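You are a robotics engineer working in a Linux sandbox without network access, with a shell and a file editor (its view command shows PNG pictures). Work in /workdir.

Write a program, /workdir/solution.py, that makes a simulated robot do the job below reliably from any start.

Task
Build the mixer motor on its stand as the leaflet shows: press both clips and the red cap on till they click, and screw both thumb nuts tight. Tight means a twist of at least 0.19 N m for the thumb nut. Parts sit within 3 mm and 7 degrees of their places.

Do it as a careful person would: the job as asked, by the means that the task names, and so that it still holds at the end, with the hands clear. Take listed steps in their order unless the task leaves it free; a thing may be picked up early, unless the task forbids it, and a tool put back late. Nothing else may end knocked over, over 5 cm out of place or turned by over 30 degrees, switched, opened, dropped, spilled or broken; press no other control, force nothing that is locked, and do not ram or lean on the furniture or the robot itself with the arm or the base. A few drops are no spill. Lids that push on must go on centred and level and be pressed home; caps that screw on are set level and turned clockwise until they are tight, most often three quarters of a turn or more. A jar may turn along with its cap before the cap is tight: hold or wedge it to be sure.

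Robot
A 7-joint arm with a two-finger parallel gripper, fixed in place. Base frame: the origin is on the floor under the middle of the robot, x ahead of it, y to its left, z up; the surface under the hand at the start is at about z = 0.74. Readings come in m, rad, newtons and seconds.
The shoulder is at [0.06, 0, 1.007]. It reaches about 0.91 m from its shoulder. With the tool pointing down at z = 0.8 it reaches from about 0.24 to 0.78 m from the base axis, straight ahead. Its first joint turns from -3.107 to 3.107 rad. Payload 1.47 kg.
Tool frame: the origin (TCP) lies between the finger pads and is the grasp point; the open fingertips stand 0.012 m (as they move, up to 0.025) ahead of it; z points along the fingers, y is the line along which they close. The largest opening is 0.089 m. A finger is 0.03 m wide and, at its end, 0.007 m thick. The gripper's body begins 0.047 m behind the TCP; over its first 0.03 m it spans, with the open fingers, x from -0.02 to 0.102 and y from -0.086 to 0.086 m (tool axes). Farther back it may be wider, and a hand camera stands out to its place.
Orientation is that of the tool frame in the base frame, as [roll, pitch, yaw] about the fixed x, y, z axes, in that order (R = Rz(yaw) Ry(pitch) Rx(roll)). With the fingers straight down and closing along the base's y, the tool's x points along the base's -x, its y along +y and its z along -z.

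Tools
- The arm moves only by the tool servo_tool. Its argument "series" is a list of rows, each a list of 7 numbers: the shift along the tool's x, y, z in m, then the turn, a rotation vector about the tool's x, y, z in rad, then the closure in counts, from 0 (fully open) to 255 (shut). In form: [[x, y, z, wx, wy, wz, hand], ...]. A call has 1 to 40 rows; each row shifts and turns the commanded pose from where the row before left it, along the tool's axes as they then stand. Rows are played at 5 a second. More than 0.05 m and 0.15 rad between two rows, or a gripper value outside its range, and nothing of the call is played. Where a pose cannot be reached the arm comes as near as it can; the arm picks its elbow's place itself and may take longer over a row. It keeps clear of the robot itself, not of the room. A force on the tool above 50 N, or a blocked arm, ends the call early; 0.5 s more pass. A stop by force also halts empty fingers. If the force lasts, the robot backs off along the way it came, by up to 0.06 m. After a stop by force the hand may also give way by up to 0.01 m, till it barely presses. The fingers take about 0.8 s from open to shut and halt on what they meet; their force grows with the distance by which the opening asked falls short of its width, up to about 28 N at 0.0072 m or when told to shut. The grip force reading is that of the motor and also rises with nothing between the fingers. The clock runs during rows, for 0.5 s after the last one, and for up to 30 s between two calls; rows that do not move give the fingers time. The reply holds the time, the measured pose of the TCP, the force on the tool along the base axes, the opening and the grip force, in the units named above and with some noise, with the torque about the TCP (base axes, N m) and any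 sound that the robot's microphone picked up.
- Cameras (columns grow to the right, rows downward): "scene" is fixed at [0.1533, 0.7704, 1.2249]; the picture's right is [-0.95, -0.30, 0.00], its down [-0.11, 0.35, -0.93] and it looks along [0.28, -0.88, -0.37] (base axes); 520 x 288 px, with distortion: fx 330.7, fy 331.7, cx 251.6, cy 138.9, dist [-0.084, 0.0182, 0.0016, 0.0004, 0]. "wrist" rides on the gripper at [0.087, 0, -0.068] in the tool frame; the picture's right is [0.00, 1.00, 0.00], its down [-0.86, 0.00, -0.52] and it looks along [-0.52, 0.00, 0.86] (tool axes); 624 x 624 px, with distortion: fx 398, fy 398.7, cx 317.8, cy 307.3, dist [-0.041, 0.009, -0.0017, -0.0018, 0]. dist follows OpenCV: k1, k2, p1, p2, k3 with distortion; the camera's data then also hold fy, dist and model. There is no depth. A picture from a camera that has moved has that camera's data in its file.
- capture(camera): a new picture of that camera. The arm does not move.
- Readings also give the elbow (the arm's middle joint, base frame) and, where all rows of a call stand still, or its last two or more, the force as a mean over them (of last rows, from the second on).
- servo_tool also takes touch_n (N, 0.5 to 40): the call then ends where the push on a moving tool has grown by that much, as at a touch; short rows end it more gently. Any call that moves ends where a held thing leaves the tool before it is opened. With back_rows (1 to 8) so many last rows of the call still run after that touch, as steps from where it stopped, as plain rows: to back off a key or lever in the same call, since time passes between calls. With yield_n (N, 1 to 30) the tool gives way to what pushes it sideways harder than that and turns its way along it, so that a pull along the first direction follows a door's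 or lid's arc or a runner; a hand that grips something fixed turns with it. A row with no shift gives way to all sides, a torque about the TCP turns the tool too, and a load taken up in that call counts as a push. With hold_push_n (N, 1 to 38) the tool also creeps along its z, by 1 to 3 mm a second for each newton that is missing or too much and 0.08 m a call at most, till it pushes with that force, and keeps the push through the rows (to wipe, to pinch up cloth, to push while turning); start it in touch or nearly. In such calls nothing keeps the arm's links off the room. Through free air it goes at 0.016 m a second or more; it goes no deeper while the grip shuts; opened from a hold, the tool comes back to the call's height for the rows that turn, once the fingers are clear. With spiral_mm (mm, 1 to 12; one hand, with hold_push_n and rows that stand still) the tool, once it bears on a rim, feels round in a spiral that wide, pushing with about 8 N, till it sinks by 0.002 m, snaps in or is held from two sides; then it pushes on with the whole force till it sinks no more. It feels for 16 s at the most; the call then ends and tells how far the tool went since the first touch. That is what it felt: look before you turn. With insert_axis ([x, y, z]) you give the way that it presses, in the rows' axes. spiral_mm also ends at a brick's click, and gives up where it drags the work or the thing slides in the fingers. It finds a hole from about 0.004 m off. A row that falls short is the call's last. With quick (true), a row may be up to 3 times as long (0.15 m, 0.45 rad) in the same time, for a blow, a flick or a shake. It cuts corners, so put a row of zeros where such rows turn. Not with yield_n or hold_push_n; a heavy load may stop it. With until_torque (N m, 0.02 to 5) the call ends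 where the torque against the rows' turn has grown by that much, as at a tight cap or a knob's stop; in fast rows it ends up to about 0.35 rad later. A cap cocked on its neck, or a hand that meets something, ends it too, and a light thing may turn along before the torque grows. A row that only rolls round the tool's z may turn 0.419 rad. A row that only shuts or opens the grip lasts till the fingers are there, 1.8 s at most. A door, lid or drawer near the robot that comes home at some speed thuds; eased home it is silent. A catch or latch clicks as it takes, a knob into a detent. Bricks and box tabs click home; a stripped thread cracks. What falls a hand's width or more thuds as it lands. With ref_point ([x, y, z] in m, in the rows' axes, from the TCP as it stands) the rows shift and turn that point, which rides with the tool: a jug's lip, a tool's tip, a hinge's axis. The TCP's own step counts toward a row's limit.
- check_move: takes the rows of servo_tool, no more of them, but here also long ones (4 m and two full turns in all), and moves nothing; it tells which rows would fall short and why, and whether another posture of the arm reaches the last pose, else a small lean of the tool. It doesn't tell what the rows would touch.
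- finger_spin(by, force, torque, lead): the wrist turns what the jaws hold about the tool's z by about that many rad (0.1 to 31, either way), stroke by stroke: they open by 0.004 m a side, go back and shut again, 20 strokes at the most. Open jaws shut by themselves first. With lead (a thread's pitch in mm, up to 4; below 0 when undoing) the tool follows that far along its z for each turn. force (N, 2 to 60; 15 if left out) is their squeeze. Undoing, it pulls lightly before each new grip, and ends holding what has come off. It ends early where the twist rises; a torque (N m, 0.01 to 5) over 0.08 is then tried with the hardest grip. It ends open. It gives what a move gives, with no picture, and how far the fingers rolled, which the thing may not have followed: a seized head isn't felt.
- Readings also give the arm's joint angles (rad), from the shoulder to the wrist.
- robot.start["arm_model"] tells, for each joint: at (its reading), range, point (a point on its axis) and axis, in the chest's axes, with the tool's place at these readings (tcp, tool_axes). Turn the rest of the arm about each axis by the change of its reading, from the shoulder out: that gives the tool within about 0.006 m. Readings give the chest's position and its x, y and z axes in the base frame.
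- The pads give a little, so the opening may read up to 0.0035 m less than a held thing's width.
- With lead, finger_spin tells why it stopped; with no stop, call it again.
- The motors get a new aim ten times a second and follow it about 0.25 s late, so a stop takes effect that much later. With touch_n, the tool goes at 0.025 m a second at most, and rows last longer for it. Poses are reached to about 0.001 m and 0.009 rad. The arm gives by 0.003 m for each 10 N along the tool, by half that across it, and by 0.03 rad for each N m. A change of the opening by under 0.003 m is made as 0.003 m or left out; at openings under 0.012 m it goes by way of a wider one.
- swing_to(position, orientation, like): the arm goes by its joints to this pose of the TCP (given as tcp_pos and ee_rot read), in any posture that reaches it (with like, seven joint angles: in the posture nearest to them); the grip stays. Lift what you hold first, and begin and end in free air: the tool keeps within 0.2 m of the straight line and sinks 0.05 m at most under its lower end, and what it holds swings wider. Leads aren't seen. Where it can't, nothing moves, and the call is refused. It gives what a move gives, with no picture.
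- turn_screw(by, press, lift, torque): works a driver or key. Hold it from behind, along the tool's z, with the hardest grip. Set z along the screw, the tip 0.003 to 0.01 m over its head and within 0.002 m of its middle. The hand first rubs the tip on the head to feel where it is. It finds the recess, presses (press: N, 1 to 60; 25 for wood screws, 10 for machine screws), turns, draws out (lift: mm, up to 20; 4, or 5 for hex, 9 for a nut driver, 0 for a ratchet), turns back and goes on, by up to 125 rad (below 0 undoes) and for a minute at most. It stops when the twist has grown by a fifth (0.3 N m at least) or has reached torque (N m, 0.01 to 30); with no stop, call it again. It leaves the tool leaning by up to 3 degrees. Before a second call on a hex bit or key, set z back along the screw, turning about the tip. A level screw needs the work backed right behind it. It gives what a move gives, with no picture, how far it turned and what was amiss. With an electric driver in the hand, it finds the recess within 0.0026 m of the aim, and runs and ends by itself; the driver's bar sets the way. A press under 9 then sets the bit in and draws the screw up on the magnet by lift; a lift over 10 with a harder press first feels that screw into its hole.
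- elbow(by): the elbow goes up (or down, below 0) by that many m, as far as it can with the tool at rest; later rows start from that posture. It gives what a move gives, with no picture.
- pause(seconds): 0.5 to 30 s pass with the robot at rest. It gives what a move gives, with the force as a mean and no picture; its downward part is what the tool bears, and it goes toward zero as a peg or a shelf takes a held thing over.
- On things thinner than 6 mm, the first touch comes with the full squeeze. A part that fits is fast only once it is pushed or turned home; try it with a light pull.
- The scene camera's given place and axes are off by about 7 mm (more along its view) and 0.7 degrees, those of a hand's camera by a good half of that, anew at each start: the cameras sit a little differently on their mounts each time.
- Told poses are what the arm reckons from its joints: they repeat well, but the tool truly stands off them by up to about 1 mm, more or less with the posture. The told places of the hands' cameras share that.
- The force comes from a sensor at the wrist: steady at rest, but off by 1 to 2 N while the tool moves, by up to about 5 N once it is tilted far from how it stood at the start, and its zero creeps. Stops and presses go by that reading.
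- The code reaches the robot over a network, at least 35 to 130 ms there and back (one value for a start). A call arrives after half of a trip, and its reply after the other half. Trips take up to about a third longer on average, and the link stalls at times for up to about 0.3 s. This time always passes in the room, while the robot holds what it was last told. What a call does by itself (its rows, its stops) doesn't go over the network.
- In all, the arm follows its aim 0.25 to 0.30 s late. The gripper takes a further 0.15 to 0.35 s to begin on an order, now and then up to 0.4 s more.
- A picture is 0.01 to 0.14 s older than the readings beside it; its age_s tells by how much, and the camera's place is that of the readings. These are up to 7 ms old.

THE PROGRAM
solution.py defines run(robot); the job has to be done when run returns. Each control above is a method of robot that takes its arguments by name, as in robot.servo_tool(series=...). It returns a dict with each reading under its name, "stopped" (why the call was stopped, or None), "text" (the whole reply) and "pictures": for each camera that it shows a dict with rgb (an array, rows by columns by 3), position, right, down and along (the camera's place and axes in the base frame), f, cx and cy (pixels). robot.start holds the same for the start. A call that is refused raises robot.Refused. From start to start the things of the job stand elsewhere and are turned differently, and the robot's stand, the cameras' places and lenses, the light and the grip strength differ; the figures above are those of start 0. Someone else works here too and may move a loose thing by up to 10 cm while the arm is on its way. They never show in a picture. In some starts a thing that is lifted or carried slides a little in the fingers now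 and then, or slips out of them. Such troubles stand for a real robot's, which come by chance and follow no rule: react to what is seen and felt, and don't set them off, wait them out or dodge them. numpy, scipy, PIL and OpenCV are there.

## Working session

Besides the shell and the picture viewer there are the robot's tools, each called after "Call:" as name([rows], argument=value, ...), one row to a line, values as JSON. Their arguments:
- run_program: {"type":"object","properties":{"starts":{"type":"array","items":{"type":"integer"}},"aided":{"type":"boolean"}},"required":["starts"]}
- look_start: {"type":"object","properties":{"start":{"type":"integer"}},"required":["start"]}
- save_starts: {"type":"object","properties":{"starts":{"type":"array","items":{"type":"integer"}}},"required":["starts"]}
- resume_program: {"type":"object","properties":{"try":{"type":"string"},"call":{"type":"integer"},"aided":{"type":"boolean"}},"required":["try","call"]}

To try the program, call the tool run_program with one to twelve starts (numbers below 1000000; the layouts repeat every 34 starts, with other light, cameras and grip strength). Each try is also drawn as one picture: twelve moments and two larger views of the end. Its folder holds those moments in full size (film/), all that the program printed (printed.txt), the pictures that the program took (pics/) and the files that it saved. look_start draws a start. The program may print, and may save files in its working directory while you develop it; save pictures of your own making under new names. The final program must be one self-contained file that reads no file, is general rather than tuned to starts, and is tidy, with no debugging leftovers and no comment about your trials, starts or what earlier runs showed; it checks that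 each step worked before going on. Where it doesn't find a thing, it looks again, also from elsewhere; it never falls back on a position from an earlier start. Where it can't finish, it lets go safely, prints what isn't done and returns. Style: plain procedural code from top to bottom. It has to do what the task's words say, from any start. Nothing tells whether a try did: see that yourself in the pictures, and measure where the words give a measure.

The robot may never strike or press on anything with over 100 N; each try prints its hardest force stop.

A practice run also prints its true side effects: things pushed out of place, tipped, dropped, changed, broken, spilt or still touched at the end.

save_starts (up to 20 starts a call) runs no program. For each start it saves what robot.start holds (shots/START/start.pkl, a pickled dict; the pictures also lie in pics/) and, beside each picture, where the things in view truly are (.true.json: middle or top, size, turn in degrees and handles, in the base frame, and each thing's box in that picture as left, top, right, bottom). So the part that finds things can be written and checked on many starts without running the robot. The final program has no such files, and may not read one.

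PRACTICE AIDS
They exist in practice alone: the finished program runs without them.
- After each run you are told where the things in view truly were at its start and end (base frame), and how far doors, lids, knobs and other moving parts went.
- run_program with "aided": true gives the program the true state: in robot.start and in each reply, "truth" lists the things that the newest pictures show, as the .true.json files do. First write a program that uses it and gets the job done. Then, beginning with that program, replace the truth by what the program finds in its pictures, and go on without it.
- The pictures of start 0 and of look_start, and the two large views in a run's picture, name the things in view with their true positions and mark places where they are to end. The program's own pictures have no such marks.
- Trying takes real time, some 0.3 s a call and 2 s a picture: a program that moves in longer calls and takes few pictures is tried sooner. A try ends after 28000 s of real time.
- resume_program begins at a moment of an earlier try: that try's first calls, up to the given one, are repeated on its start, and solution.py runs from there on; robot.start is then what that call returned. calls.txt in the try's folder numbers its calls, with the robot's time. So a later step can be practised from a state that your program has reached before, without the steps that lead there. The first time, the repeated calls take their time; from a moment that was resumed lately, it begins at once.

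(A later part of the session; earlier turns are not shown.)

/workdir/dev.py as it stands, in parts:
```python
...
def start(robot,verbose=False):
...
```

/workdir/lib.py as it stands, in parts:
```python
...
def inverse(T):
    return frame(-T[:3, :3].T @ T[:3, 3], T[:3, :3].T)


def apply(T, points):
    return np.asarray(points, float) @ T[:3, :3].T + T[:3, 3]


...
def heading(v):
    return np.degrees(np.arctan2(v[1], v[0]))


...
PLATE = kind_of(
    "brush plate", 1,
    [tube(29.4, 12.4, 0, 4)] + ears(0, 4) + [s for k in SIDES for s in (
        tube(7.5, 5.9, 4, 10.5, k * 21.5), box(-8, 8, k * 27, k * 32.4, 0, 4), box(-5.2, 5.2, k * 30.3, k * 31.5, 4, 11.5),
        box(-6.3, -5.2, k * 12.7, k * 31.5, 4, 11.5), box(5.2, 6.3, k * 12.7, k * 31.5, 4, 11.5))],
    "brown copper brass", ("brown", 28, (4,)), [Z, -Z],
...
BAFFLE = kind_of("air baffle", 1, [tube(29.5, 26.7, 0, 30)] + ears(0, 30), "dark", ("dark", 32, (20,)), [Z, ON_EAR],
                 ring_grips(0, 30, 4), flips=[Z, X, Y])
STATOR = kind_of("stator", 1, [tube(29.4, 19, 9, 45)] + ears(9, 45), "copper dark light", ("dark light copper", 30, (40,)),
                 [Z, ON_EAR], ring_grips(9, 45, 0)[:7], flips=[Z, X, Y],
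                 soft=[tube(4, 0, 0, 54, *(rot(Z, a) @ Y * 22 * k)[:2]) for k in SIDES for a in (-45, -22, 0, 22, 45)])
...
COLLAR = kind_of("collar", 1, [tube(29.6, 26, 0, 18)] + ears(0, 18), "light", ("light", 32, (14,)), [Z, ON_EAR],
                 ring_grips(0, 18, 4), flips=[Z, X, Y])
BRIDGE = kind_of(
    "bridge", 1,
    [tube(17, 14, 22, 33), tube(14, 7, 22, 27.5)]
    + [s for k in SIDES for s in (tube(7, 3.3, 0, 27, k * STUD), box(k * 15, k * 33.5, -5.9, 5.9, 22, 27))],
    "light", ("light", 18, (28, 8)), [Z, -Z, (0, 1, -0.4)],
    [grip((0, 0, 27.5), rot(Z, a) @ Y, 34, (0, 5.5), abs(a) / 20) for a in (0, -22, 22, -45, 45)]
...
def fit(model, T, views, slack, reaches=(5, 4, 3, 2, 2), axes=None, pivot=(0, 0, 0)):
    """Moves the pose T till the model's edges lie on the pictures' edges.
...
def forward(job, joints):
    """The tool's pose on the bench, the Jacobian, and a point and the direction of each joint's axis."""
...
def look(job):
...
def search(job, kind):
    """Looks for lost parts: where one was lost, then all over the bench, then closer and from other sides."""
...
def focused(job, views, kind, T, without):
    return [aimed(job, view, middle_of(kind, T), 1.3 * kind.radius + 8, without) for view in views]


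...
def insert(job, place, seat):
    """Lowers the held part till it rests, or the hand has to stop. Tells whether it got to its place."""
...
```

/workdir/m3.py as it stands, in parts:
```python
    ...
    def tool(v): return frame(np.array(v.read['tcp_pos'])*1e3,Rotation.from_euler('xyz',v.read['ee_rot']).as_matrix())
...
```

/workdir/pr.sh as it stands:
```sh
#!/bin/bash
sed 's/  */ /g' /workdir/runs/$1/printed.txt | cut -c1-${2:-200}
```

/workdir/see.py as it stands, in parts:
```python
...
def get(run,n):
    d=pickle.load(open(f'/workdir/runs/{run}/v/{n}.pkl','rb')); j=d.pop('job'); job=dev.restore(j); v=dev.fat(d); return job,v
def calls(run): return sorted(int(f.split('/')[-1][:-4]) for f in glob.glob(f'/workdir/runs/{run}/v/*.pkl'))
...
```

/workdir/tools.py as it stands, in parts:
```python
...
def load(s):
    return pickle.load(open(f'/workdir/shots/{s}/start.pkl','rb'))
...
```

Call:
run_program(starts=[0,1,5,6,7,8,10,11], aided=true)

```text
start 0: the program ran to its end; ended at 1086 s after 536 calls; force stops 1, the hardest at 50 N; side effects: none; picture: runs/020_start0/film.png
truly, at the start (base frame, m): motor bearing middle [0.367, 0.229, 0.744], turned 9.0 degrees; motor bearing middle [0.373, 0.073, 0.744], turned 116.0 degrees; mixer armature middle [0.539, 0.228, 0.81], turned -50.0 degrees; air baffle middle [0.523, -0.403, 0.755], turned 84.0 degrees; wound stator middle [0.424, -0.182, 0.767], turned 118.0 degrees; insulating collar middle [0.421, -0.349, 0.749], turned 85.0 degrees; brush plate middle [0.693, -0.489, 0.746], turned 102.0 degrees; motor brush middle [0.436, 0.188, 0.757], turned -133.0 degrees; copper choke middle [0.427, 0.103, 0.758], turned -145.0 degrees; motor brush middle [0.664, 0.102, 0.748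], turned 82.0 degrees; copper choke middle [0.479, 0.238, 0.749], turned -103.0 degrees; bearing bridge middle [0.539, -0.496, 0.757], turned 7.0 degrees; brush clip middle [0.477, 0.213, 0.749], turned -86.0 degrees; thumb nut middle [0.404, -0.086, 0.754], turned 43.0 degrees; brush clip middle [0.572, 0.126, 0.755], turned 74.0 degrees; thumb nut middle [0.585, -0.296, 0.754], turned -134.0 degrees
truly, at the end (base frame, m): mixer armature middle [0.555, -0.175, 0.817], turned -80.0 degrees; air baffle middle [0.555, -0.174, 0.777], turned 90.0 degrees; wound stator middle [0.556, -0.175, 0.81], turned 90.0 degrees; insulating collar middle [0.555, -0.175, 0.837], turned 90.0 degrees; brush plate middle [0.555, -0.175, 0.852], turned 90.0 degrees; motor brush middle [0.576, -0.175, 0.859], turned -90.0 degrees; bearing bridge middle [0.555, -0.175, 0.867], turned 90.0 degrees; brush clip middle [0.576, -0.175, 0.863], turned 91.0 degrees; thumb nut middle [0.555, -0.137, 0.892], turned 6.0 degrees; brush clip middle [0.534, -0.175, 0.863], turned 90.0 degrees; thumb nut middle [0.555, -0.213, 0.892], turned -87.0 degrees; bearing cap middle [0.555, -0.175, 0.885], turned -56.0 degrees; motor leaflet middle [0.747, -0.203, 0.873], turned -90.0 degrees; motor parts board middle [0.52, 0.07, 0.753], turned -90.0 degrees
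                                                                                                                                                                                                                                                                                                                                                                                                                                                                                                                                                                                                                                                                                                                                                                                                                                                                                                                                                                                                                                                                                                                                                                                                                                                                                                                                                                                                                                                                                                                                                                                                                                                                                                                                                                                                                                                                                                                                                                                                                                                                                                                                                                                                                                                                                                                                                                                                                                                                                                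                                                                                                  .

start 1: the program ran to its end; ended at 1028 s after 530 calls; force stops 0; side effects: none; picture: runs/020_start1/film.png
truly, at the start (base frame, m): motor bearing middle [0.281, 0.351, 0.753], turned -137.0 degrees; motor bearing middle [0.337, 0.488, 0.751], turned -42.0 degrees; mixer armature middle [0.276, 0.175, 0.81], turned -55.0 degrees; air baffle middle [0.415, 0.118, 0.755], turned -105.0 degrees; wound stator middle [0.644, 0.023, 0.767], turned 0.0 degrees; insulating collar middle [0.731, -0.112, 0.749], turned -172.0 degrees; brush plate middle [0.474, 0.005, 0.746], turned 85.0 degrees; motor brush middle [0.515, 0.033, 0.744], turned -48.0 degrees; copper choke middle [0.446, 0.465, 0.749], turned 51.0 degrees; motor brush middle [0.198, 0.456, 0.748], turned 127.0 degrees; copper choke middle [0.132, 0.333, 0.749], turned -162.0 degrees; bearing bridge middle [0.815, 0.003, 0.757], turned -99.0 degrees; brush clip middle [0.262, 0.522, 0.746], turned -46.0 degrees; thumb nut middle [0.486, 0.285, 0.754], turned -159.0 degrees; brush clip middle [0.579, 0.092, 0.746], turned -107.0 degrees; thumb nut middle [0.218, 0.404, 0.763], turned -105.0 degrees
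truly, at the end (base frame, m): air baffle middle [0.517, 0.198, 0.777], turned -45.0 degrees; wound stator middle [0.516, 0.198, 0.81], turned -45.0 degrees; insulating collar middle [0.516, 0.198, 0.837], turned 135.0 degrees; brush plate middle [0.516, 0.198, 0.852], turned 135.0 degrees; motor brush middle [0.501, 0.184, 0.859], turned 135.0 degrees; copper choke middle [0.501, 0.214, 0.86], turned 73.0 degrees; motor brush middle [0.53, 0.213, 0.859], turned 135.0 degrees; copper choke middle [0.531, 0.183, 0.86], turned -159.0 degrees; bearing bridge middle [0.516, 0.198, 0.867], turned -45.0 degrees; brush clip middle [0.531, 0.213, 0.863], turned -45.0 degrees; thumb nut middle [0.489, 0.225, 0.892], turned 169.0 degrees; brush clip middle [0.501, 0.184, 0.863], turned -45.0 degrees; thumb nut middle [0.543, 0.171, 0.892], turned -135.0 degrees; bearing cap middle [0.516, 0.198, 0.885], turned -28.0 degrees; motor leaflet middle [0.664, 0.316, 0.873], turned -45.0 degrees; motor parts board middle [0.318, 0.346, 0.753], turned -45.0 degrees
                                                                                                                                                                                                                                                                                                                                                                                                                                                                                                                                                                                                                                                                                                                                                                                                                                                                                                                                                                                                                                                                                                                                                                                                                                                                                                                                                                                    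                                                                                                                                                                                                                                                                                                                                                                                                                                                                                                                                                                                                                                                                                                                                                                                                                                                                                                                                                                                                                                                                                                                                                                                                              .

start 5: the program ran to its end; ended at 711 s after 230 calls; force stops 0; side effects: none; picture: runs/020_start5/film.png
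truly, at the start (base frame, m): motor bearing middle [0.566, 0.137, 0.744], turned 72.0 degrees; motor bearing middle [0.105, 0.441, 0.744], turned 81.0 degrees; mixer armature middle [0.436, 0.15, 0.81], turned -116.0 degrees; air baffle middle [0.518, 0.072, 0.755], turned -23.0 degrees; wound stator middle [0.827, 0.151, 0.767], turned -173.0 degrees; insulating collar middle [0.722, -0.052, 0.749], turned 122.0 degrees; brush plate middle [0.739, 0.067, 0.746], turned 122.0 degrees; motor brush middle [0.347, 0.215, 0.748], turned -51.0 degrees; bearing bridge middle [0.641, 0.186, 0.757], turned 98.0 degrees; brush clip middle [0.272, 0.402, 0.755], turned -9.0 degrees; thumb nut middle [0.153, 0.482, 0.754], turned 122.0 degrees; thumb nut middle [0.498, 0.361, 0.754], turned -94.0 degrees; bearing cap middle [0.445, 0.255, 0.75], turned -58.0 degrees
truly, at the end (base frame, m): mixer armature middle [0.436, 0.15, 0.81], turned -116.0 degrees; air baffle middle [0.553, 0.085, 0.755], turned 10.0 degrees; wound stator middle [0.827, 0.151, 0.767], turned -173.0 degrees; copper choke middle [0.349, 0.406, 0.758], turned -31.0 degrees; motor brush middle [0.347, 0.215, 0.748], turned -51.0 degrees; copper choke middle [0.359, 0.632, 0.749], turned 107.0 degrees; brush clip middle [0.272, 0.402, 0.755], turned -9.0 degrees; thumb nut middle [0.153, 0.482, 0.754], turned 122.0 degrees; thumb nut middle [0.326, 0.323, 0.763], turned -80.0 degrees; motor parts board middle [0.318, 0.417, 0.753], turned -45.0 degrees; motor leaflet middle [0.664, 0.388, 0.873], turned -45.0 degrees
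                                                                                                                                                                                                                                                                                                                                                                                                                                                                                                                                                                                                                                                                                                                                                                                                                                                                                                                                                                                                                                                                                                                                                                                                                                                                                                                                                                                                                                                                                                                                                                                                                                                                                                                                                                                                                                                                                                                                                                                                                                                                                                                                                                                                                                                                                                                                                                                                                                                                                                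                                                                                                  .

start 6: the program ran to its end; ended at 644 s after 181 calls; force stops 0; side effects: none; picture: runs/020_start6/film.png
truly, at the start (base frame, m): motor bearing middle [0.338, 0.237, 0.744], turned 99.0 degrees; motor bearing middle [0.267, 0.589, 0.753], turned 47.0 degrees; mixer armature middle [0.37, 0.175, 0.81], turned 162.0 degrees; air baffle middle [0.687, -0.032, 0.755], turned -127.0 degrees; wound stator middle [0.629, 0.196, 0.767], turned 104.0 degrees; insulating collar middle [0.535, 0.09, 0.749], turned 86.0 degrees; brush plate middle [0.759, 0.079, 0.746], turned -99.0 degrees; motor brush middle [0.084, 0.493, 0.748], turned 44.0 degrees; copper choke middle [0.383, 0.499, 0.758], turned -42.0 degrees; motor brush middle [0.131, 0.542, 0.748], turned -147.0 degrees; copper choke middle [0.21, 0.324, 0.749], turned -170.0 degrees; bearing bridge middle [0.554, 0.244, 0.757], turned -136.0 degrees; brush clip middle [0.204, 0.602, 0.746], turned 34.0 degrees; thumb nut middle [0.101, 0.426, 0.754], turned -59.0 degrees; brush clip middle [0.337, 0.486, 0.755], turned 70.0 degrees; thumb nut middle [0.477, 0.638, 0.754], turned -13.0 degrees
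truly, at the end (base frame, m): motor bearing middle [0.568, -0.007, 0.744], turned 99.0 degrees; mixer armature middle [0.37, 0.175, 0.81], turned 162.0 degrees; air baffle middle [0.239, 0.468, 0.764], turned -111.0 degrees; wound stator middle [0.629, 0.196, 0.767], turned 104.0 degrees; insulating collar middle [0.545, 0.06, 0.749], turned -173.0 degrees; brush plate middle [0.759, 0.079, 0.746], turned -99.0 degrees; motor brush middle [0.084, 0.493, 0.748], turned 44.0 degrees; motor brush middle [0.131, 0.542, 0.748], turned -147.0 degrees; bearing bridge middle [0.467, 0.199, 0.756], turned 125.0 degrees; brush clip middle [0.204, 0.602, 0.746], turned 34.0 degrees; thumb nut middle [0.101, 0.426, 0.754], turned -59.0 degrees; brush clip middle [0.337, 0.486, 0.755], turned 70.0 degrees; thumb nut middle [0.477, 0.638, 0.754], turned -13.0 degrees; bearing cap middle [0.618, 0.009, 0.747], turned -165.0 degrees; motor leaflet middle [0.628, 0.423, 0.873], turned -45.0 degrees; motor parts board middle [0.283, 0.453, 0.753], turned -45.0 degrees
                                                                                                                                                                                                                                                                                                                                                                                                                                                                                                                                                                                                                                                                                                                                                                                                                                                                                                                                                                                                                                                                                                                                                                                                                                                                                                                                                                                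                                                                                                                                                                                                                                                                                                                                                                                                                                                                                                                                                                                                                                                                                                                                                                                                                                                                                                                                                                                                                                                                                                                                                                                                                  .

start 7: the program ran to its end; ended at 431 s after 317 calls; force stops 0; side effects: none; picture: runs/020_start7/film.png
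truly, at the start (base frame, m): motor bearing middle [0.382, 0.263, 0.744], turned 122.0 degrees; motor bearing middle [0.39, 0.334, 0.75], turned -78.0 degrees; mixer armature middle [0.089, 0.475, 0.81], turned -123.0 degrees; air baffle middle [0.41, 0.138, 0.755], turned -118.0 degrees; wound stator middle [0.551, 0.236, 0.767], turned 49.0 degrees; insulating collar middle [0.684, 0.051, 0.749], turned -67.0 degrees; brush plate middle [0.587, 0.117, 0.746], turned 32.0 degrees; motor brush middle [0.44, 0.291, 0.754], turned 13.0 degrees; copper choke middle [0.347, 0.412, 0.758], turned 66.0 degrees; motor brush middle [0.144, 0.621, 0.748], turned 164.0 degrees; bearing bridge middle [0.767, 0.178, 0.757], turned 99.0 degrees; brush clip middle [0.451, 0.438, 0.746], turned -140.0 degrees; thumb nut middle [0.353, 0.549, 0.754], turned -78.0 degrees; brush clip middle [0.137, 0.511, 0.755], turned -89.0 degrees; thumb nut middle [0.048, 0.527, 0.754], turned 160.0 degrees; bearing cap middle [0.53, 0.32, 0.75], turned -53.0 degrees
truly, at the end (base frame, m): motor bearing middle [0.559, 0.021, 0.744], turned -77.0 degrees; mixer armature middle [0.446, 0.339, 0.817], turned -93.0 degrees; air baffle middle [0.445, 0.339, 0.777], turned 135.0 degrees; wound stator middle [0.446, 0.34, 0.81], turned 135.0 degrees; insulating collar middle [0.446, 0.34, 0.837], turned -45.0 degrees; brush plate middle [0.445, 0.339, 0.852], turned -45.0 degrees; motor brush middle [0.431, 0.325, 0.859], turned -45.0 degrees; copper choke middle [0.43, 0.354, 0.86], turned 93.0 degrees; motor brush middle [0.459, 0.353, 0.859], turned 135.0 degrees; copper choke middle [0.46, 0.324, 0.86], turned 177.0 degrees; bearing bridge middle [0.767, 0.178, 0.757], turned 99.0 degrees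; thumb nut middle [0.353, 0.549, 0.754], turned -78.0 degrees; brush clip middle [0.43, 0.324, 0.863], turned -45.0 degrees; thumb nut middle [0.048, 0.527, 0.754], turned 160.0 degrees; bearing cap middle [0.53, 0.32, 0.75], turned -53.0 degrees; motor leaflet middle [0.586, 0.477, 0.873], turned -45.0 degrees
                                                                                                                                                                                                                                                                                                                                                                                                                                                                                                                                                                                                                                                                                                                                                                                                                                                                                                                                                                                                                                                                                                                                                                                                                                                                                                                                                                                                                                                                                                                                                                                                                                                                                                                                                                                                                                                                                                                                                                                                                                                                                                                                                                      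                                                                                                                                                                                                                                                                                                                                                                                                                            .

start 8: the program ran to its end; ended at 413 s after 296 calls; force stops 0; side effects: none; picture: runs/020_start8/film.png
truly, at the start (base frame, m): motor bearing middle [0.473, 0.305, 0.753], turned 174.0 degrees; motor bearing middle [0.489, -0.032, 0.75], turned -107.0 degrees; mixer armature middle [0.452, 0.23, 0.819], turned 87.0 degrees; air baffle middle [0.361, -0.065, 0.755], turned -88.0 degrees; wound stator middle [0.466, -0.207, 0.767], turned -23.0 degrees; insulating collar middle [0.344, -0.3, 0.749], turned 16.0 degrees; brush plate middle [0.64, -0.297, 0.746], turned -59.0 degrees; motor brush middle [0.371, 0.333, 0.757], turned -74.0 degrees; copper choke middle [0.51, 0.082, 0.749], turned -1.0 degrees; motor brush middle [0.391, 0.375, 0.757], turned 168.0 degrees; copper choke middle [0.362, 0.091, 0.749], turned 70.0 degrees; bearing bridge middle [0.309, -0.188, 0.757], turned 77.0 degrees; thumb nut middle [0.288, 0.312, 0.754], turned 38.0 degrees; brush clip middle [0.297, 0.432, 0.746], turned 41.0 degrees; thumb nut middle [0.4, 0.45, 0.754], turned -91.0 degrees; bearing cap middle [0.608, 0.307, 0.747], turned 46.0 degrees
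truly, at the end (base frame, m): motor bearing middle [0.473, 0.305, 0.753], turned 174.0 degrees; mixer armature middle [0.455, 0.025, 0.817], turned 117.0 degrees; air baffle middle [0.455, 0.025, 0.777], turned -90.0 degrees; wound stator middle [0.456, 0.025, 0.81], turned -90.0 degrees; insulating collar middle [0.455, 0.025, 0.837], turned 90.0 degrees; brush plate middle [0.456, 0.025, 0.852], turned -90.0 degrees; motor brush middle [0.407, -0.297, 0.748], turned 139.0 degrees; motor brush middle [0.391, 0.375, 0.757], turned 168.0 degrees; bearing bridge middle [0.309, -0.188, 0.757], turned 77.0 degrees; thumb nut middle [0.288, 0.312, 0.754], turned 38.0 degrees; brush clip middle [0.297, 0.432, 0.746], turned 41.0 degrees; thumb nut middle [0.4, 0.45, 0.754], turned -91.0 degrees; bearing cap middle [0.608, 0.307, 0.747], turned 46.0 degrees; driver motor middle [0.488, -0.563, 0.771], turned -90.0 degrees; driver parts board middle [0.393, -0.618, 0.753], turned -90.0 degrees; hammer case middle [0.488, -0.67, 0.772], turned -90.0 degrees
                                                                                                                                                                                                                                                                                                                                                                                                                                                                                                                                                                                                                                                                                                                                                                                                                                                                                                                                                                                                                                                                                                                                                                                                                                                                                                                                                                                  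                                                                                                                                                                                                                                                                                                                                                                                                                                                                                                                                                                                                                                                                                                                                                                                                                                                                                                                                                                                                                                                                                                                                                                                                                .

start 10: the program ran to its end; ended at 945 s after 479 calls; force stops 0; side effects: none; picture: runs/020_start10/film.png
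truly, at the start (base frame, m): motor bearing middle [0.33, 0.431, 0.753], turned 72.0 degrees; motor bearing middle [0.269, 0.252, 0.744], turned -117.0 degrees; mixer armature middle [0.622, 0.195, 0.81], turned -140.0 degrees; air baffle middle [0.464, 0.14, 0.755], turned -128.0 degrees; wound stator middle [0.564, 0.084, 0.767], turned 45.0 degrees; insulating collar middle [0.681, -0.067, 0.749], turned -29.0 degrees; brush plate middle [0.797, -0.001, 0.746], turned 42.0 degrees; motor brush middle [0.171, 0.367, 0.748], turned 56.0 degrees; copper choke middle [0.421, 0.387, 0.758], turned -141.0 degrees; motor brush middle [0.457, 0.521, 0.748], turned -113.0 degrees; copper choke middle [0.203, 0.342, 0.749], turned 52.0 degrees; bearing bridge middle [0.722, 0.078, 0.757], turned -158.0 degrees; brush clip middle [0.197, 0.485, 0.746], turned 126.0 degrees; thumb nut middle [0.434, 0.259, 0.754], turned 161.0 degrees; brush clip middle [0.377, 0.199, 0.749], turned 1.0 degrees; thumb nut middle [0.526, 0.331, 0.754], turned 0.0 degrees
truly, at the end (base frame, m): air baffle middle [0.552, 0.234, 0.777], turned 135.0 degrees; wound stator middle [0.552, 0.233, 0.81], turned 135.0 degrees; insulating collar middle [0.551, 0.233, 0.837], turned -45.0 degrees; brush plate middle [0.552, 0.233, 0.852], turned -45.0 degrees; motor brush middle [0.566, 0.248, 0.859], turned -45.0 degrees; copper choke middle [0.567, 0.218, 0.86], turned 44.0 degrees; bearing bridge middle [0.552, 0.233, 0.867], turned 135.0 degrees; brush clip middle [0.566, 0.248, 0.863], turned -45.0 degrees; thumb nut middle [0.578, 0.206, 0.892], turned 136.0 degrees; brush clip middle [0.537, 0.218, 0.863], turned -45.0 degrees; thumb nut middle [0.525, 0.26, 0.892], turned -32.0 degrees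; bearing cap middle [0.552, 0.233, 0.885], turned -159.0 degrees; motor leaflet middle [0.699, 0.353, 0.873], turned -45.0 degrees; motor parts board middle [0.354, 0.382, 0.753], turned -45.0 degrees
                                                                                                                                                                                                                                                                                                                                                                                                                                                                                                                                                                                                                                                                                                                                                                                                                                                                                                                                                                                                                                                                                                                                                                                                                                                                                                                                                                                                                                                                                                                                                                                                                                                                                                                                                                                                                                                                                                                                                                                                                                                                                                                                                                                                                                                                                      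                                                                                                                                                                                                                                                                                                            .

start 11: the program ran to its end; ended at 607 s after 365 calls; force stops 0; side effects: none; picture: runs/020_start11/film.png
truly, at the start (base frame, m): motor bearing middle [0.509, 0.281, 0.75], turned 9.0 degrees; motor bearing middle [0.5, 0.12, 0.744], turned 149.0 degrees; mixer armature middle [0.481, 0.593, 0.81], turned -161.0 degrees; air baffle middle [0.565, 0.024, 0.755], turned -38.0 degrees; wound stator middle [0.673, 0.067, 0.767], turned -18.0 degrees; insulating collar middle [0.733, -0.112, 0.749], turned 106.0 degrees; brush plate middle [0.854, -0.042, 0.746], turned -31.0 degrees; motor brush middle [0.575, 0.107, 0.748], turned 7.0 degrees; copper choke middle [0.267, 0.458, 0.749], turned 4.0 degrees; motor brush middle [0.54, 0.271, 0.748], turned 43.0 degrees; copper choke middle [0.463, 0.274, 0.758], turned -162.0 degrees; bearing bridge middle [0.931, 0.038, 0.757], turned 152.0 degrees; brush clip middle [0.547, 0.439, 0.746], turned -12.0 degrees; thumb nut middle [0.464, 0.195, 0.754], turned 66.0 degrees; thumb nut middle [0.313, 0.352, 0.763], turned -32.0 degrees; bearing cap middle [0.397, 0.413, 0.756], turned 90.0 degrees
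truly, at the end (base frame, m): motor bearing middle [0.5, 0.12, 0.744], turned 149.0 degrees; mixer armature middle [0.587, 0.198, 0.817], turned 154.0 degrees; air baffle middle [0.587, 0.198, 0.777], turned -45.0 degrees; wound stator middle [0.587, 0.198, 0.81], turned 135.0 degrees; insulating collar middle [0.587, 0.198, 0.837], turned 135.0 degrees; brush plate middle [0.588, 0.198, 0.852], turned -45.0 degrees; motor brush middle [0.602, 0.213, 0.859], turned 135.0 degrees; copper choke middle [0.604, 0.184, 0.861], turned 163.0 degrees; motor brush middle [0.573, 0.183, 0.859], turned -46.0 degrees; copper choke middle [0.574, 0.214, 0.862], turned 155.0 degrees; bearing bridge middle [0.931, 0.038, 0.757], turned 152.0 degrees; brush clip middle [0.573, 0.183, 0.863], turned 135.0 degrees; thumb nut middle [0.464, 0.195, 0.754], turned 66.0 degrees; brush clip middle [0.602, 0.213, 0.863], turned 135.0 degrees; thumb nut middle [0.313, 0.352, 0.763], turned -32.0 degrees; bearing cap middle [0.397, 0.414, 0.756], turned 90.0 degrees
                                                                                                                                                                                                                                                                                                                                                                                                                                                                                                                                                                                                                                                                                                                                                                                                                                                                                                                                                                                                                                                                                                                                                                                                                                                                                                                                                                                          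                                                                                                                                                                                                                                                                                                                                                                                                                                                                                                                                                                                                                                                                                                                                                                                                                                                                                                                                                                                                                                                                                                                                                                                                        .
```

```bash
cd /workdir; W=700 python sm.py 020
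```

```text
020_start0 [] |0 beari@23(c17 L50>50) resync@34:[-0.69 -1.05 1.29] ?[35] REFUSED swing_to it found no way there; nothing moved |1 armat@51 !a swing was stopped: the force on the tool pas armat@56 |5 plate@141 plate@144 plate@149 plate@152 resync@162:[-0.01 -0.45 -2.41 yield@169:31.62 spiral@170:[-0.37 -1.44 1.52] insp@175:0.39/0.69 T[-0.1, -0.2, 1.0] |6 choke ... 0.07, -0.4, -3.33] clip@318>rest(c14 L55>35) clip@323>rest(c13 L55>35) clip@344 pressT19 |14 cap@419 pressT11 |15 nut@448>rest(c15 L60>30) resync@463:[0.95 0.26 1.78] 0 resync@466:[-1.05 -0.64 -1.72 nut@466 yield@484:-0.46 spin18z185 spin16z182 spin8z181 spin0z181 |16 nut@493>rest nut@510 yield@528:0.8 F spin18z188 spin16z186 spin4z186 END 17 1086s 

020_start1 [] |0 beari@21(c17 L50>50) |2 baffl@68 yield@85:84.45 spiral@86:[-0.55 5.11 4.25]  yield@92:84.22 spiral@93:[-0.18 5.57 3.42]  yield@99:83.81 spiral@100:[-0.37 5.54 3.51]  !the air baffle does not go to its place. baffl@114 |5 plate@177 insp@198:0.55/0.71 T[-0.5, 0.4, 1.0] |8 brush@241>rest(c16 L60>30) ?[253] REFUSED swing_to it found no way there; ...  |10 clip@308 pressT14 |11 clip@340 pressT14 |12 bridg@375 !the bridge has slipped. bridg@391 |13 beari@412 blocked@422:[-0.35 0.2 2.67] [ !something is in the way of the fingers at the  beari@431 |14 cap@453 pressT10 |15 nut@481 yield@497:-0.34 spin16z184 spin16z183 spin6z181 |16 nut@505 yield@522:-0.09 spin19z184 spin16z182 spin4z181 END 17 1028s 

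020_start10 [] |0 beari@23(c17 L50>50) ?[35] REFUSED swing_to it found no way there; nothing moved |2 baffl@74 yield@91:-1.82 |3 stato@96 yield@113:90.2  spiral@114:[-0.88 -0.34 9.9 ] hold[0.53, 0.59, -0.26, 0.04, -0.13, -2.02] |4 colla@124 yield@141:1.17  |5 plate@146 yield@163:2.53  |6 choke@168 hold[0.46, 0.53, -0.3, 0.04, -1.17, -2.99] |7 choke@189 hold[0. ... ield@237:-0.58 |10 clip@263>rest(c14 L40>50) ?[274] REFUSED swing_to it found no way there; nothing moved hold[0.48, 0.74, -4.68, 0.1, 6.08, 10.11] clip@281 pressT14 |11 clip@317 pressT14 |14 cap@392 pressT11 |15 nut@422 yield@438:0.05  spin16z185 spin16z182 spin6z181 |16 nut@446 yield@463:-0.43 spin19z186 spin16z184 spin2z183 spin0z182 END 17 945s 

020_start11 [] |0 beari@21(c12 L0>34) |1 armat@48 hold[0.39, 0.53, -0.45, -0.25, 4.25, -0.75] yield@67:20.48 spiral@68:[0.62 4.68 3.08] [ |5 plate@136 resync@140:[0.71 0.43 1.54] 0 resync@142:[-0.92 0.23 -1.7 ] yield@153:2.45  resync@155:[-0.92 -0.07 -4.6  |6 choke@158 hold[0.55, 0.65, -1.48, 0.17, 1.01, -9.05] yield@175:6.0 T spiral@176:[-2.59 0.15 0.2 ]  |7  ... 220(c16 L60>30) yield@238:0.04  resync@240:[-0.28 -0.57 -1.9  |9 brush@243 hold[0.62, 0.68, 2.89, -0.3, 5.19, 20.49] yield@261:8.0 T spiral@262:[-0.86 2.87 -3.9 ] |10 clip@267 resync@272:[0.05 0.51 1.78] 0 resync@274:[ 0.46 -0.38 -1.8  pressT16 |11 clip@304 pressT15 resync@336:[-0.06 1.32 -1.09] |12 !no way was found to take the bridge. END 12 607s 

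020_start5 [] brush@25>rest hold[0.57, 0.7, -0.25, -0.04, 0.51, -3.32] |0 beari@43>rest brush@60>rest brush@65>rest baffl@82>rest baffl@101>rest beari@116>rest beari@135>rest colla@150>rest colla@169>rest cap@184>rest hold[0.27, 0.43, -0.69, 0.1, -2.01, 1.34] nut@205>rest !no way was found to take the bearing. END 0 711s 

020_start6 [] |0 beari@21>rest colla@39>rest !the collar is no longer where it was. colla@54>rest baffl@73>rest beari@92>rest resync@98:[0.07 1.29 1.19] 0 resync@103:[ 0.04 -0.77 -1.53 resync@104:[ 0.35 -0.64 -1.68 beari@111>rest cap@128>rest bridg@147>rest !the bridge has slipped. !no way was found to take the bearing. END 0 644s 

020_start7 [] beari@21>rest |0 beari@39(c17 L50>50) |7 choke@192 hold[0.49, 0.59, -0.91, 0.07, 0.86, -5.33] |8 brush@213 yield@230:0.2 F resync@232:[ 0.14 -0.28 -2.3  insp@235:0.54/0.63 T[-1.2, 1.2, 1.4] |10 clip@256 pressT16 |11 !no way was found to take the clip. END 11 431s 

020_start8 [] |1 armat@54 insp@77:0.37/0.4 T[-0.0, 0.1, 0.7] |4 colla@119 yield@136:0.69  |5 plate@141 insp@164:0.45/0.55 T[-0.0, 1.1, 0.7] |6 choke@164 insp@187:0.44/0.54 T[-0.5, 1.1, 1.5] |7 choke@187 hold[0.53, 0.59, -0.17, -0.07, 1.7, -2.48] |8 brush@209 !the brush has slipped. brush@227>rest brush@231 brush@236>rest brush@241 brush@245>rest brush@250 brush@255>rest brush@260 brush@264>rest brush@267 brush@270>rest brush@275 brush@279>rest END 8 413s 
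```

```bash
cd /workdir && grep -E "^\[(4[6-9]|5[0-6])\] [sp]" runs/020_start0/log.txt | sed 's/rt=[0-9]* //; s/M=.*w=/w=/' | cut -c1-260; ./pr.sh 020_start1 150 | grep -A14 -E "^\[68 .*PLAN"
```

```text
[46] servo_tool 2  t=97.2 p=[0.5472, -0.1746, 0.8252] F=[0.4, -0.2, 0.9] w=0.0316 g=0.0 q=[-0.576, 0.445, -0.07, 2.508, -0.773, -0.747, 0.201] 
[48] servo_tool 3  t=98.7 p=[0.5473, -0.175, 0.9394] F=[0.3, -0.5, 0.9] w=0.0316 g=0.1 q=[-0.728, 0.124, 0.01, 2.389, -1.388, -0.532, 0.853] 
[49] swing_to   t=99.8 p=[0.4833, -0.205, 0.9392] F=[0.2, -0.5, 1.0] w=0.0316 g=0.0 q=[-0.826, 0.063, -0.089, 2.475, -1.532, -0.656, 0.834] 
[50] servo_tool 3  t=101.1 p=[0.4843, -0.2047, 0.82] F=[0.0, -0.4, 0.8] w=0.0316 g=0.0 q=[-0.824, 0.424, -0.03, 2.602, -0.939, -0.81, 0.133] 
[52] servo_tool 1  t=102.9 p=[0.4842, -0.2045, 0.82] F=[0.1, -0.1, 0.9] w=0.0348 g=0.0 q=[-0.822, 0.424, -0.031, 2.606, -0.932, -0.812, 0.129] {'mean force': [0.14, -0.28, 0.9]}
[53] servo_tool 3  t=104.2 p=[0.4837, -0.2043, 0.9185] F=[0.4, -0.3, 1.1] w=0.0348 g=0.0 q=[-0.899, 0.108, -0.007, 2.524, -1.403, -0.656, 0.677] 
[54] swing_to   t=106.3 p=[0.5505, -0.19, 0.8944] F=[0.1, -3.7, 0.4] w=0.0429 g=0.0 q=[-0.33, 0.059, -0.096, 2.438, -0.59, 0.086, 0.253] 
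[55] pause  {'seconds': 1} t=107.9 p=[0.5512, -0.1873, 0.8933] F=[-0.1, -1.6, 0.8] w=0.0491 g=0.9 q=[-0.332, 0.061, -0.089, 2.442, -0.574, 0.08, 0.237] {'mean force': [-0.03, -1.5, 0.74]}
[56] servo_tool 3  t=109.2 p=[0.5514, -0.1863, 0.939] F=[0.0, -0.1, 0.6] w=0.0332 g=0.1 q=[-0.321, -0.049, -0.056, 2.424, -0.36, 0.209, 0.047] 
[68 111s] PLAN air baffle 6.56 w 59 lean 10 10 lift 41.59 seat
[71 116s] refit 0.67 [0.64 1.01] [ -14.9 -128.16 15.35] 1.0 T[0.2,-0.2,0.4]
[73 117s] refit 0.69 [0.99 0.56] [ -14.61 -128.31 16.39] 0.56 T[-0.1,-0.,-0.7]
[76 122s] grip 58.8 59 22.3 [ 0. 0. -0.1] [ 0.08 -0.2 0.11]
[82 129s] hold 0.48 0.49 [-1.08 -0.04 -0.17] 0.03 T[0.5,0.7,-0.,] tilt1
[82 129s] host 0.77 [-0.16 -0.33 -0.6 ] -0.0
[84 132s] set 84.95 True [0.15 0.87] [ 0.03 0.71 148.06]
[85 133s] yield 84.45 True [0.08 1.5 ] [1.2 1.4 0.4]
 [86] servo_tool {'the tool went since the first touch': [0.0019, 0.0029, -0.0798]}
[86 146s] spiral [-0.55 5.11 4.25] [-0.1 0.9 -0.3]
[89 149s] hold 0.48 0.49 [ 0.07 0.01 -0.12] 0.14 T[0.4,0.4,0.,] tilt1
[89 149s] host 0.77 [-0.13 -0.32 -0.65] -0.0
[91 152s] set 85.02 True [-0.04 1.47] [ -0.11 1.02 148.2 ]
[92 153s] yield 84.22 True [0.1 1.61] [1. 1. 0.3]
 [93] servo_tool {'the tool went since the first touch': [0.0019, 0.0028, -0.0805]}
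```

```bash
cd /workdir && export OMP_NUM_THREADS=1 && cat > lg.py <<'E'
"""tool poses (bench frame) from a run's log"""
from see import *
import re
np.set_printoptions(suppress=True,linewidth=200,precision=2)
def log(run):
    out={}
    for l in open(f'/workdir/runs/{run}/log.txt'):
        m=re.match(r'\[(\d+)\] (\w+).* p=(\[.*?\]) F=(\[.*?\]) M=(\[.*?\]) w=(\S+) g=(\S+) q=(\[.*?\])',l)
        if m: out[int(m[1])]=Record(name=m[2],p=np.array(eval(m[3]))*1000,F=np.array(eval(m[4])),M=np.array(eval(m[5])),w=float(m[6])*1000,g=float(m[7]),q=np.array(eval(m[8])),line=l)
    return out
if __name__=='__main__':
    run=sys.argv[1]; L=log(run); a,b=map(int,sys.argv[2:4]); job,_=get(run,max(n for n in calls(run) if n<=max(a,30)))
    for n in range(a,b+1):
        if n in L:
            r=L[n]; T=forward(job,r.q)[0]; print(n,r.name[:5],apply(job.from_base,r.p).round(1),'z',T[:3,2],'y',T[:3,1],'F',(job.from_base[:3,:3]@r.F).round(1),f'w{r.w:.1f} g{r.g:.0f}','STOP' if 'stopped' in r.line else '')
E
python lg.py 020_start1 81 88; python lg.py 020_start11 63 69; cat runs/020*/printed.txt runs/019*/printed.txt | grep -E "\] set " | python -c "
import sys,re,numpy as np
E=np.array([[float(x) for x in re.search(r'\[([^\]]*)\] \[',l.split('] set')[1])[1].split()] for l in sys.stdin]); r=np.linalg.norm(E,axis=1); print(len(r),np.percentile(r,[25,50,75,90,97]).round(2))"
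```

```text
81 servo [  2.   -0.2 198.9] z [ 0.17  0.   -0.98] y [ 0. -1. -0.] F [-0.1 -0.1 -0.3] w58.5 g22 
83 servo [  2.6   0.5 199. ] z [ 0.17  0.   -0.98] y [-0.01 -1.   -0.  ] F [ 0.4  0.1 -0.1] w58.5 g22 
84 servo [  2.7   0.4 187.6] z [ 0.17  0.   -0.98] y [-0.01 -1.   -0.  ] F [0.5 1.6 0.5] w58.5 g22 STOP
85 servo [  2.6   1.1 187.1] z [ 0.18  0.01 -0.98] y [-0.01 -1.   -0.01] F [-0.1  1.8  0.4] w58.5 g22 STOP
86 servo [  2.    4.7 106.9] z [ 0.2  -0.   -0.98] y [ 0.01 -1.    0.  ] F [-0.7  0.6 -0.3] w58.5 g22 
87 servo [  2.    5.3 198.4] z [ 0.2  -0.   -0.98] y [ 0.02 -1.    0.01] F [ 0.2  0.8 -0.8] w58.5 g22 
88 servo [  2.2   0.1 198.6] z [ 0.17 -0.   -0.98] y [-0. -1.  0.] F [ 0.6  0.6 -0.8] w58.5 g21 
63 servo [ -2.3  -1.1 166.2] z [ 0.15  0.08 -0.98] y [-0.5   0.86 -0.  ] F [-0.4  0.1 -3.8] w21.6 g28 
65 servo [ -2.3  -1.3 170.1] z [ 0.14  0.08 -0.99] y [-0.5   0.86  0.  ] F [-0.4 -0.4 -4.1] w21.6 g28 
66 servo [ -1.7  -1.1 162.5] z [ 0.14  0.08 -0.99] y [-0.5   0.87  0.  ] F [-0.1  0.2 -2.4] w21.6 g28 STOP
67 servo [ -0.9  -0.4 162.1] z [ 0.14  0.08 -0.99] y [-0.5   0.86  0.  ] F [-0.1  0.1 -2.1] w21.6 g28 STOP
68 servo [ -1.2   3.2 144.7] z [ 0.14  0.06 -0.99] y [-0.5   0.87 -0.02] F [-0.3  0.4 -2.1] w21.6 g28 STOP
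69 servo [ -1.2   3.2 144.6] z [ 0.14  0.06 -0.99] y [-0.5   0.87 -0.02] F [-0.4  0.2  0.1] w28.3 g0 
209 [0.32 0.46 0.7  0.98 1.97]
```

```bash
cd /workdir && cat > solution.py <<'E'
import sys; sys.path.insert(0,'/workdir')
from lib import *
import dev, traceback
def run(robot):
    job=dev.start(robot); job.aim=job.tool
    look(job); job.robot.capture(camera='scene')
    print([t for t in job.robot.truth if 'baffle' in t['name']], job.tool[:3,3])
E
python - <<'E'
import pickle,sys
sys.path.insert(0,'/workdir')
d=pickle.load(open('/workdir/runs/020_start1/v/82.pkl','rb')); pickle.dump((86,d['job']),open('/workdir/tmp/cp.pkl','wb')); open('/workdir/resume.txt','w').write('tmp/cp.pkl')
E
```

```text
(no output)
```

Call:
resume_program(try="020_start1", call=86, aided=true)

```text
start 1: the program ran to its end; ended at 146 s after 2 calls; force stops 0; side effects: mot baffle is still touched; picture: runs/021_start1/film.png
truly, at the start (base frame, m): motor bearing middle [0.281, 0.351, 0.753], turned -137.0 degrees; motor bearing middle [0.337, 0.488, 0.751], turned -42.0 degrees; mixer armature middle [0.276, 0.175, 0.81], turned -55.0 degrees; air baffle middle [0.415, 0.118, 0.755], turned -105.0 degrees; wound stator middle [0.644, 0.023, 0.767], turned 0.0 degrees; insulating collar middle [0.731, -0.112, 0.749], turned -172.0 degrees; brush plate middle [0.474, 0.005, 0.746], turned 85.0 degrees; motor brush middle [0.515, 0.033, 0.744], turned -48.0 degrees; copper choke middle [0.446, 0.465, 0.749], turned 51.0 degrees; motor brush middle [0.198, 0.456, 0.748], turned 127.0 degrees; copper choke middle [0.132, 0.333, 0.749], turned -162.0 degrees; bearing bridge middle [0.815, 0.003, 0.757], turned -99.0 degrees; brush clip middle [0.262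, 0.522, 0.746], turned -46.0 degrees; thumb nut middle [0.486, 0.285, 0.754], turned -159.0 degrees; brush clip middle [0.579, 0.092, 0.746], turned -107.0 degrees; thumb nut middle [0.218, 0.404, 0.763], turned -105.0 degrees
truly, at the end (base frame, m): motor bearing middle [0.337, 0.488, 0.751], turned -42.0 degrees; mixer armature middle [0.517, 0.198, 0.817], turned -25.0 degrees; air baffle middle [0.519, 0.202, 0.822], turned 143.0 degrees; wound stator middle [0.644, 0.023, 0.767], turned 0.0 degrees; insulating collar middle [0.731, -0.112, 0.749], turned -172.0 degrees; brush plate middle [0.474, 0.005, 0.746], turned 85.0 degrees; motor brush middle [0.515, 0.033, 0.744], turned -48.0 degrees; motor brush middle [0.198, 0.456, 0.748], turned 127.0 degrees; copper choke middle [0.132, 0.333, 0.749], turned -162.0 degrees; brush clip middle [0.262, 0.522, 0.746], turned -46.0 degrees; thumb nut middle [0.486, 0.285, 0.754], turned -159.0 degrees; brush clip middle [0.579, 0.092, 0.746], turned -107.0 degrees; thumb nut middle [0.218, 0.404, 0.763], turned -105.0 degrees; bearing cap middle [0.384, 0.22, 0.754], turned -26.0 degrees; motor leaflet middle [0.664, 0.316, 0.873], turned -45.0 degrees; motor parts board middle [0.318, 0.346, 0.753], turned -45.0 degrees
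[{'name': 'air baffle', 'centre': [0.519, 0.202, 0.822], 'size': [0.09, 0.059, 0.03], 'yaw': 143.0, 'tilt': 3, 'foot_top_z': [0.804, 0.839]}] [  1.8169011    4.82586852 107.00435543]
```

```bash
cd /workdir && export OMP_NUM_THREADS=1 && cat > t19.py <<'E'
"""in-hand yaw of eared parts vs truth"""
from see import *
from multiprocessing import Pool
np.set_printoptions(suppress=True,linewidth=200,precision=1)
def one(run):
    out=[]; C=calls(run); S=[pickle.load(open(f'/workdir/runs/{run}/v/{n}.pkl','rb'))['job']['held'] for n in C]
    for i,n in enumerate(C[:-1]):
        if S[i] is None or i and S[i-1]==S[i] and i>1 and S[i-2]==S[i]: continue
        if not(i and S[i-1]==S[i]): continue
        job,v=get(run,n); k=job.held.kind
        if k not in(BAFFLE,STATOR,COLLAR,PLATE,BRIDGE): continue
        t=[t for t in v.truth if dev.NAMES.get(t['name'])==k.name]
        if not t: continue
        true=t[0]['yaw']+heading(job.from_base[:3,0]); T=v.tool@job.in_hand; sh=focused(job,[v],k,T,[job.held]); piv=apply(inverse(job.in_hand),(0,0,18))
        e=lambda T:(heading(T[:3,0])-true+90)%180-90
        r=[fit(k.model,T,sh,(1.2,0.3,0.8,0.3,0.6,s),(5,4,3,2,2,2),v.tool[:3,:3],piv) for s in (0.5,2)]
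        out.append((k.name,run,n,e(T),e(r[0][0]),e(r[1][0]),r[0][1],r[1][1]))
    return out
runs=[d.split('/')[-1] for d in sorted(glob.glob('runs/019*')+glob.glob('runs/020*'))]
R=sum(Pool(2).map(one,runs),[])
for k in (BAFFLE,STATOR,COLLAR,PLATE,BRIDGE):
    A=np.array([r[3:6] for r in R if r[0]==k.name]); print(k.name); print(A.T)
E
python t19.py
```

```text
air baffle
[[ 0.1  0.   0.   0.4 -0.  -5.9 -0.1  0.1 -0.1 -0.   0. ]
 [ 0.2 -0.3  0.   0.4  0.  -5.6  0.   0.3 -0.1  0.   0.2]
 [ 0.2 -0.3  0.   0.4  0.  -5.3  0.   0.3 -0.1  0.1  0.2]]
stator
[[ 0.  -0.1  0.2  0.   0.2  0.2  0.2 -0.2  0.1]
 [ 0.1 -0.1  0.6 -0.   0.3  0.4  0.4 -0.2  0.3]
 [ 0.1 -0.1  0.7 -0.1  0.3  0.4  0.4 -0.2  0.3]]
collar
[[-0.1  0.   0.1  0.   0.   0.4 -0.1 -0.1 -0.1]
 [-0.3  0.1  0.1  0.   0.   0.3  0.1 -0.3 -0.3]
 [-0.3  0.1  0.1  0.   0.   0.2  0.2 -0.3 -0.4]]
brush plate
[[ 0.  -0.2  0.2  0.3 -0.   0.2 -0.  -0.3 -0.2]
 [ 0.1 -0.   0.1  0.4 -0.   0.3  0.4 -0.5 -0.2]
 [ 0.1  0.   0.1  0.5 -0.   0.4  0.4 -0.5 -0.2]]
bridge
[[-0.1 -0.2  0.2 -0.1  0.1  0.1]
 [-0.2 -0.2  0.3  0.1 -0.3  0.1]
 [-0.2 -0.2  0.3  0.1 -0.4  0.1]]
```

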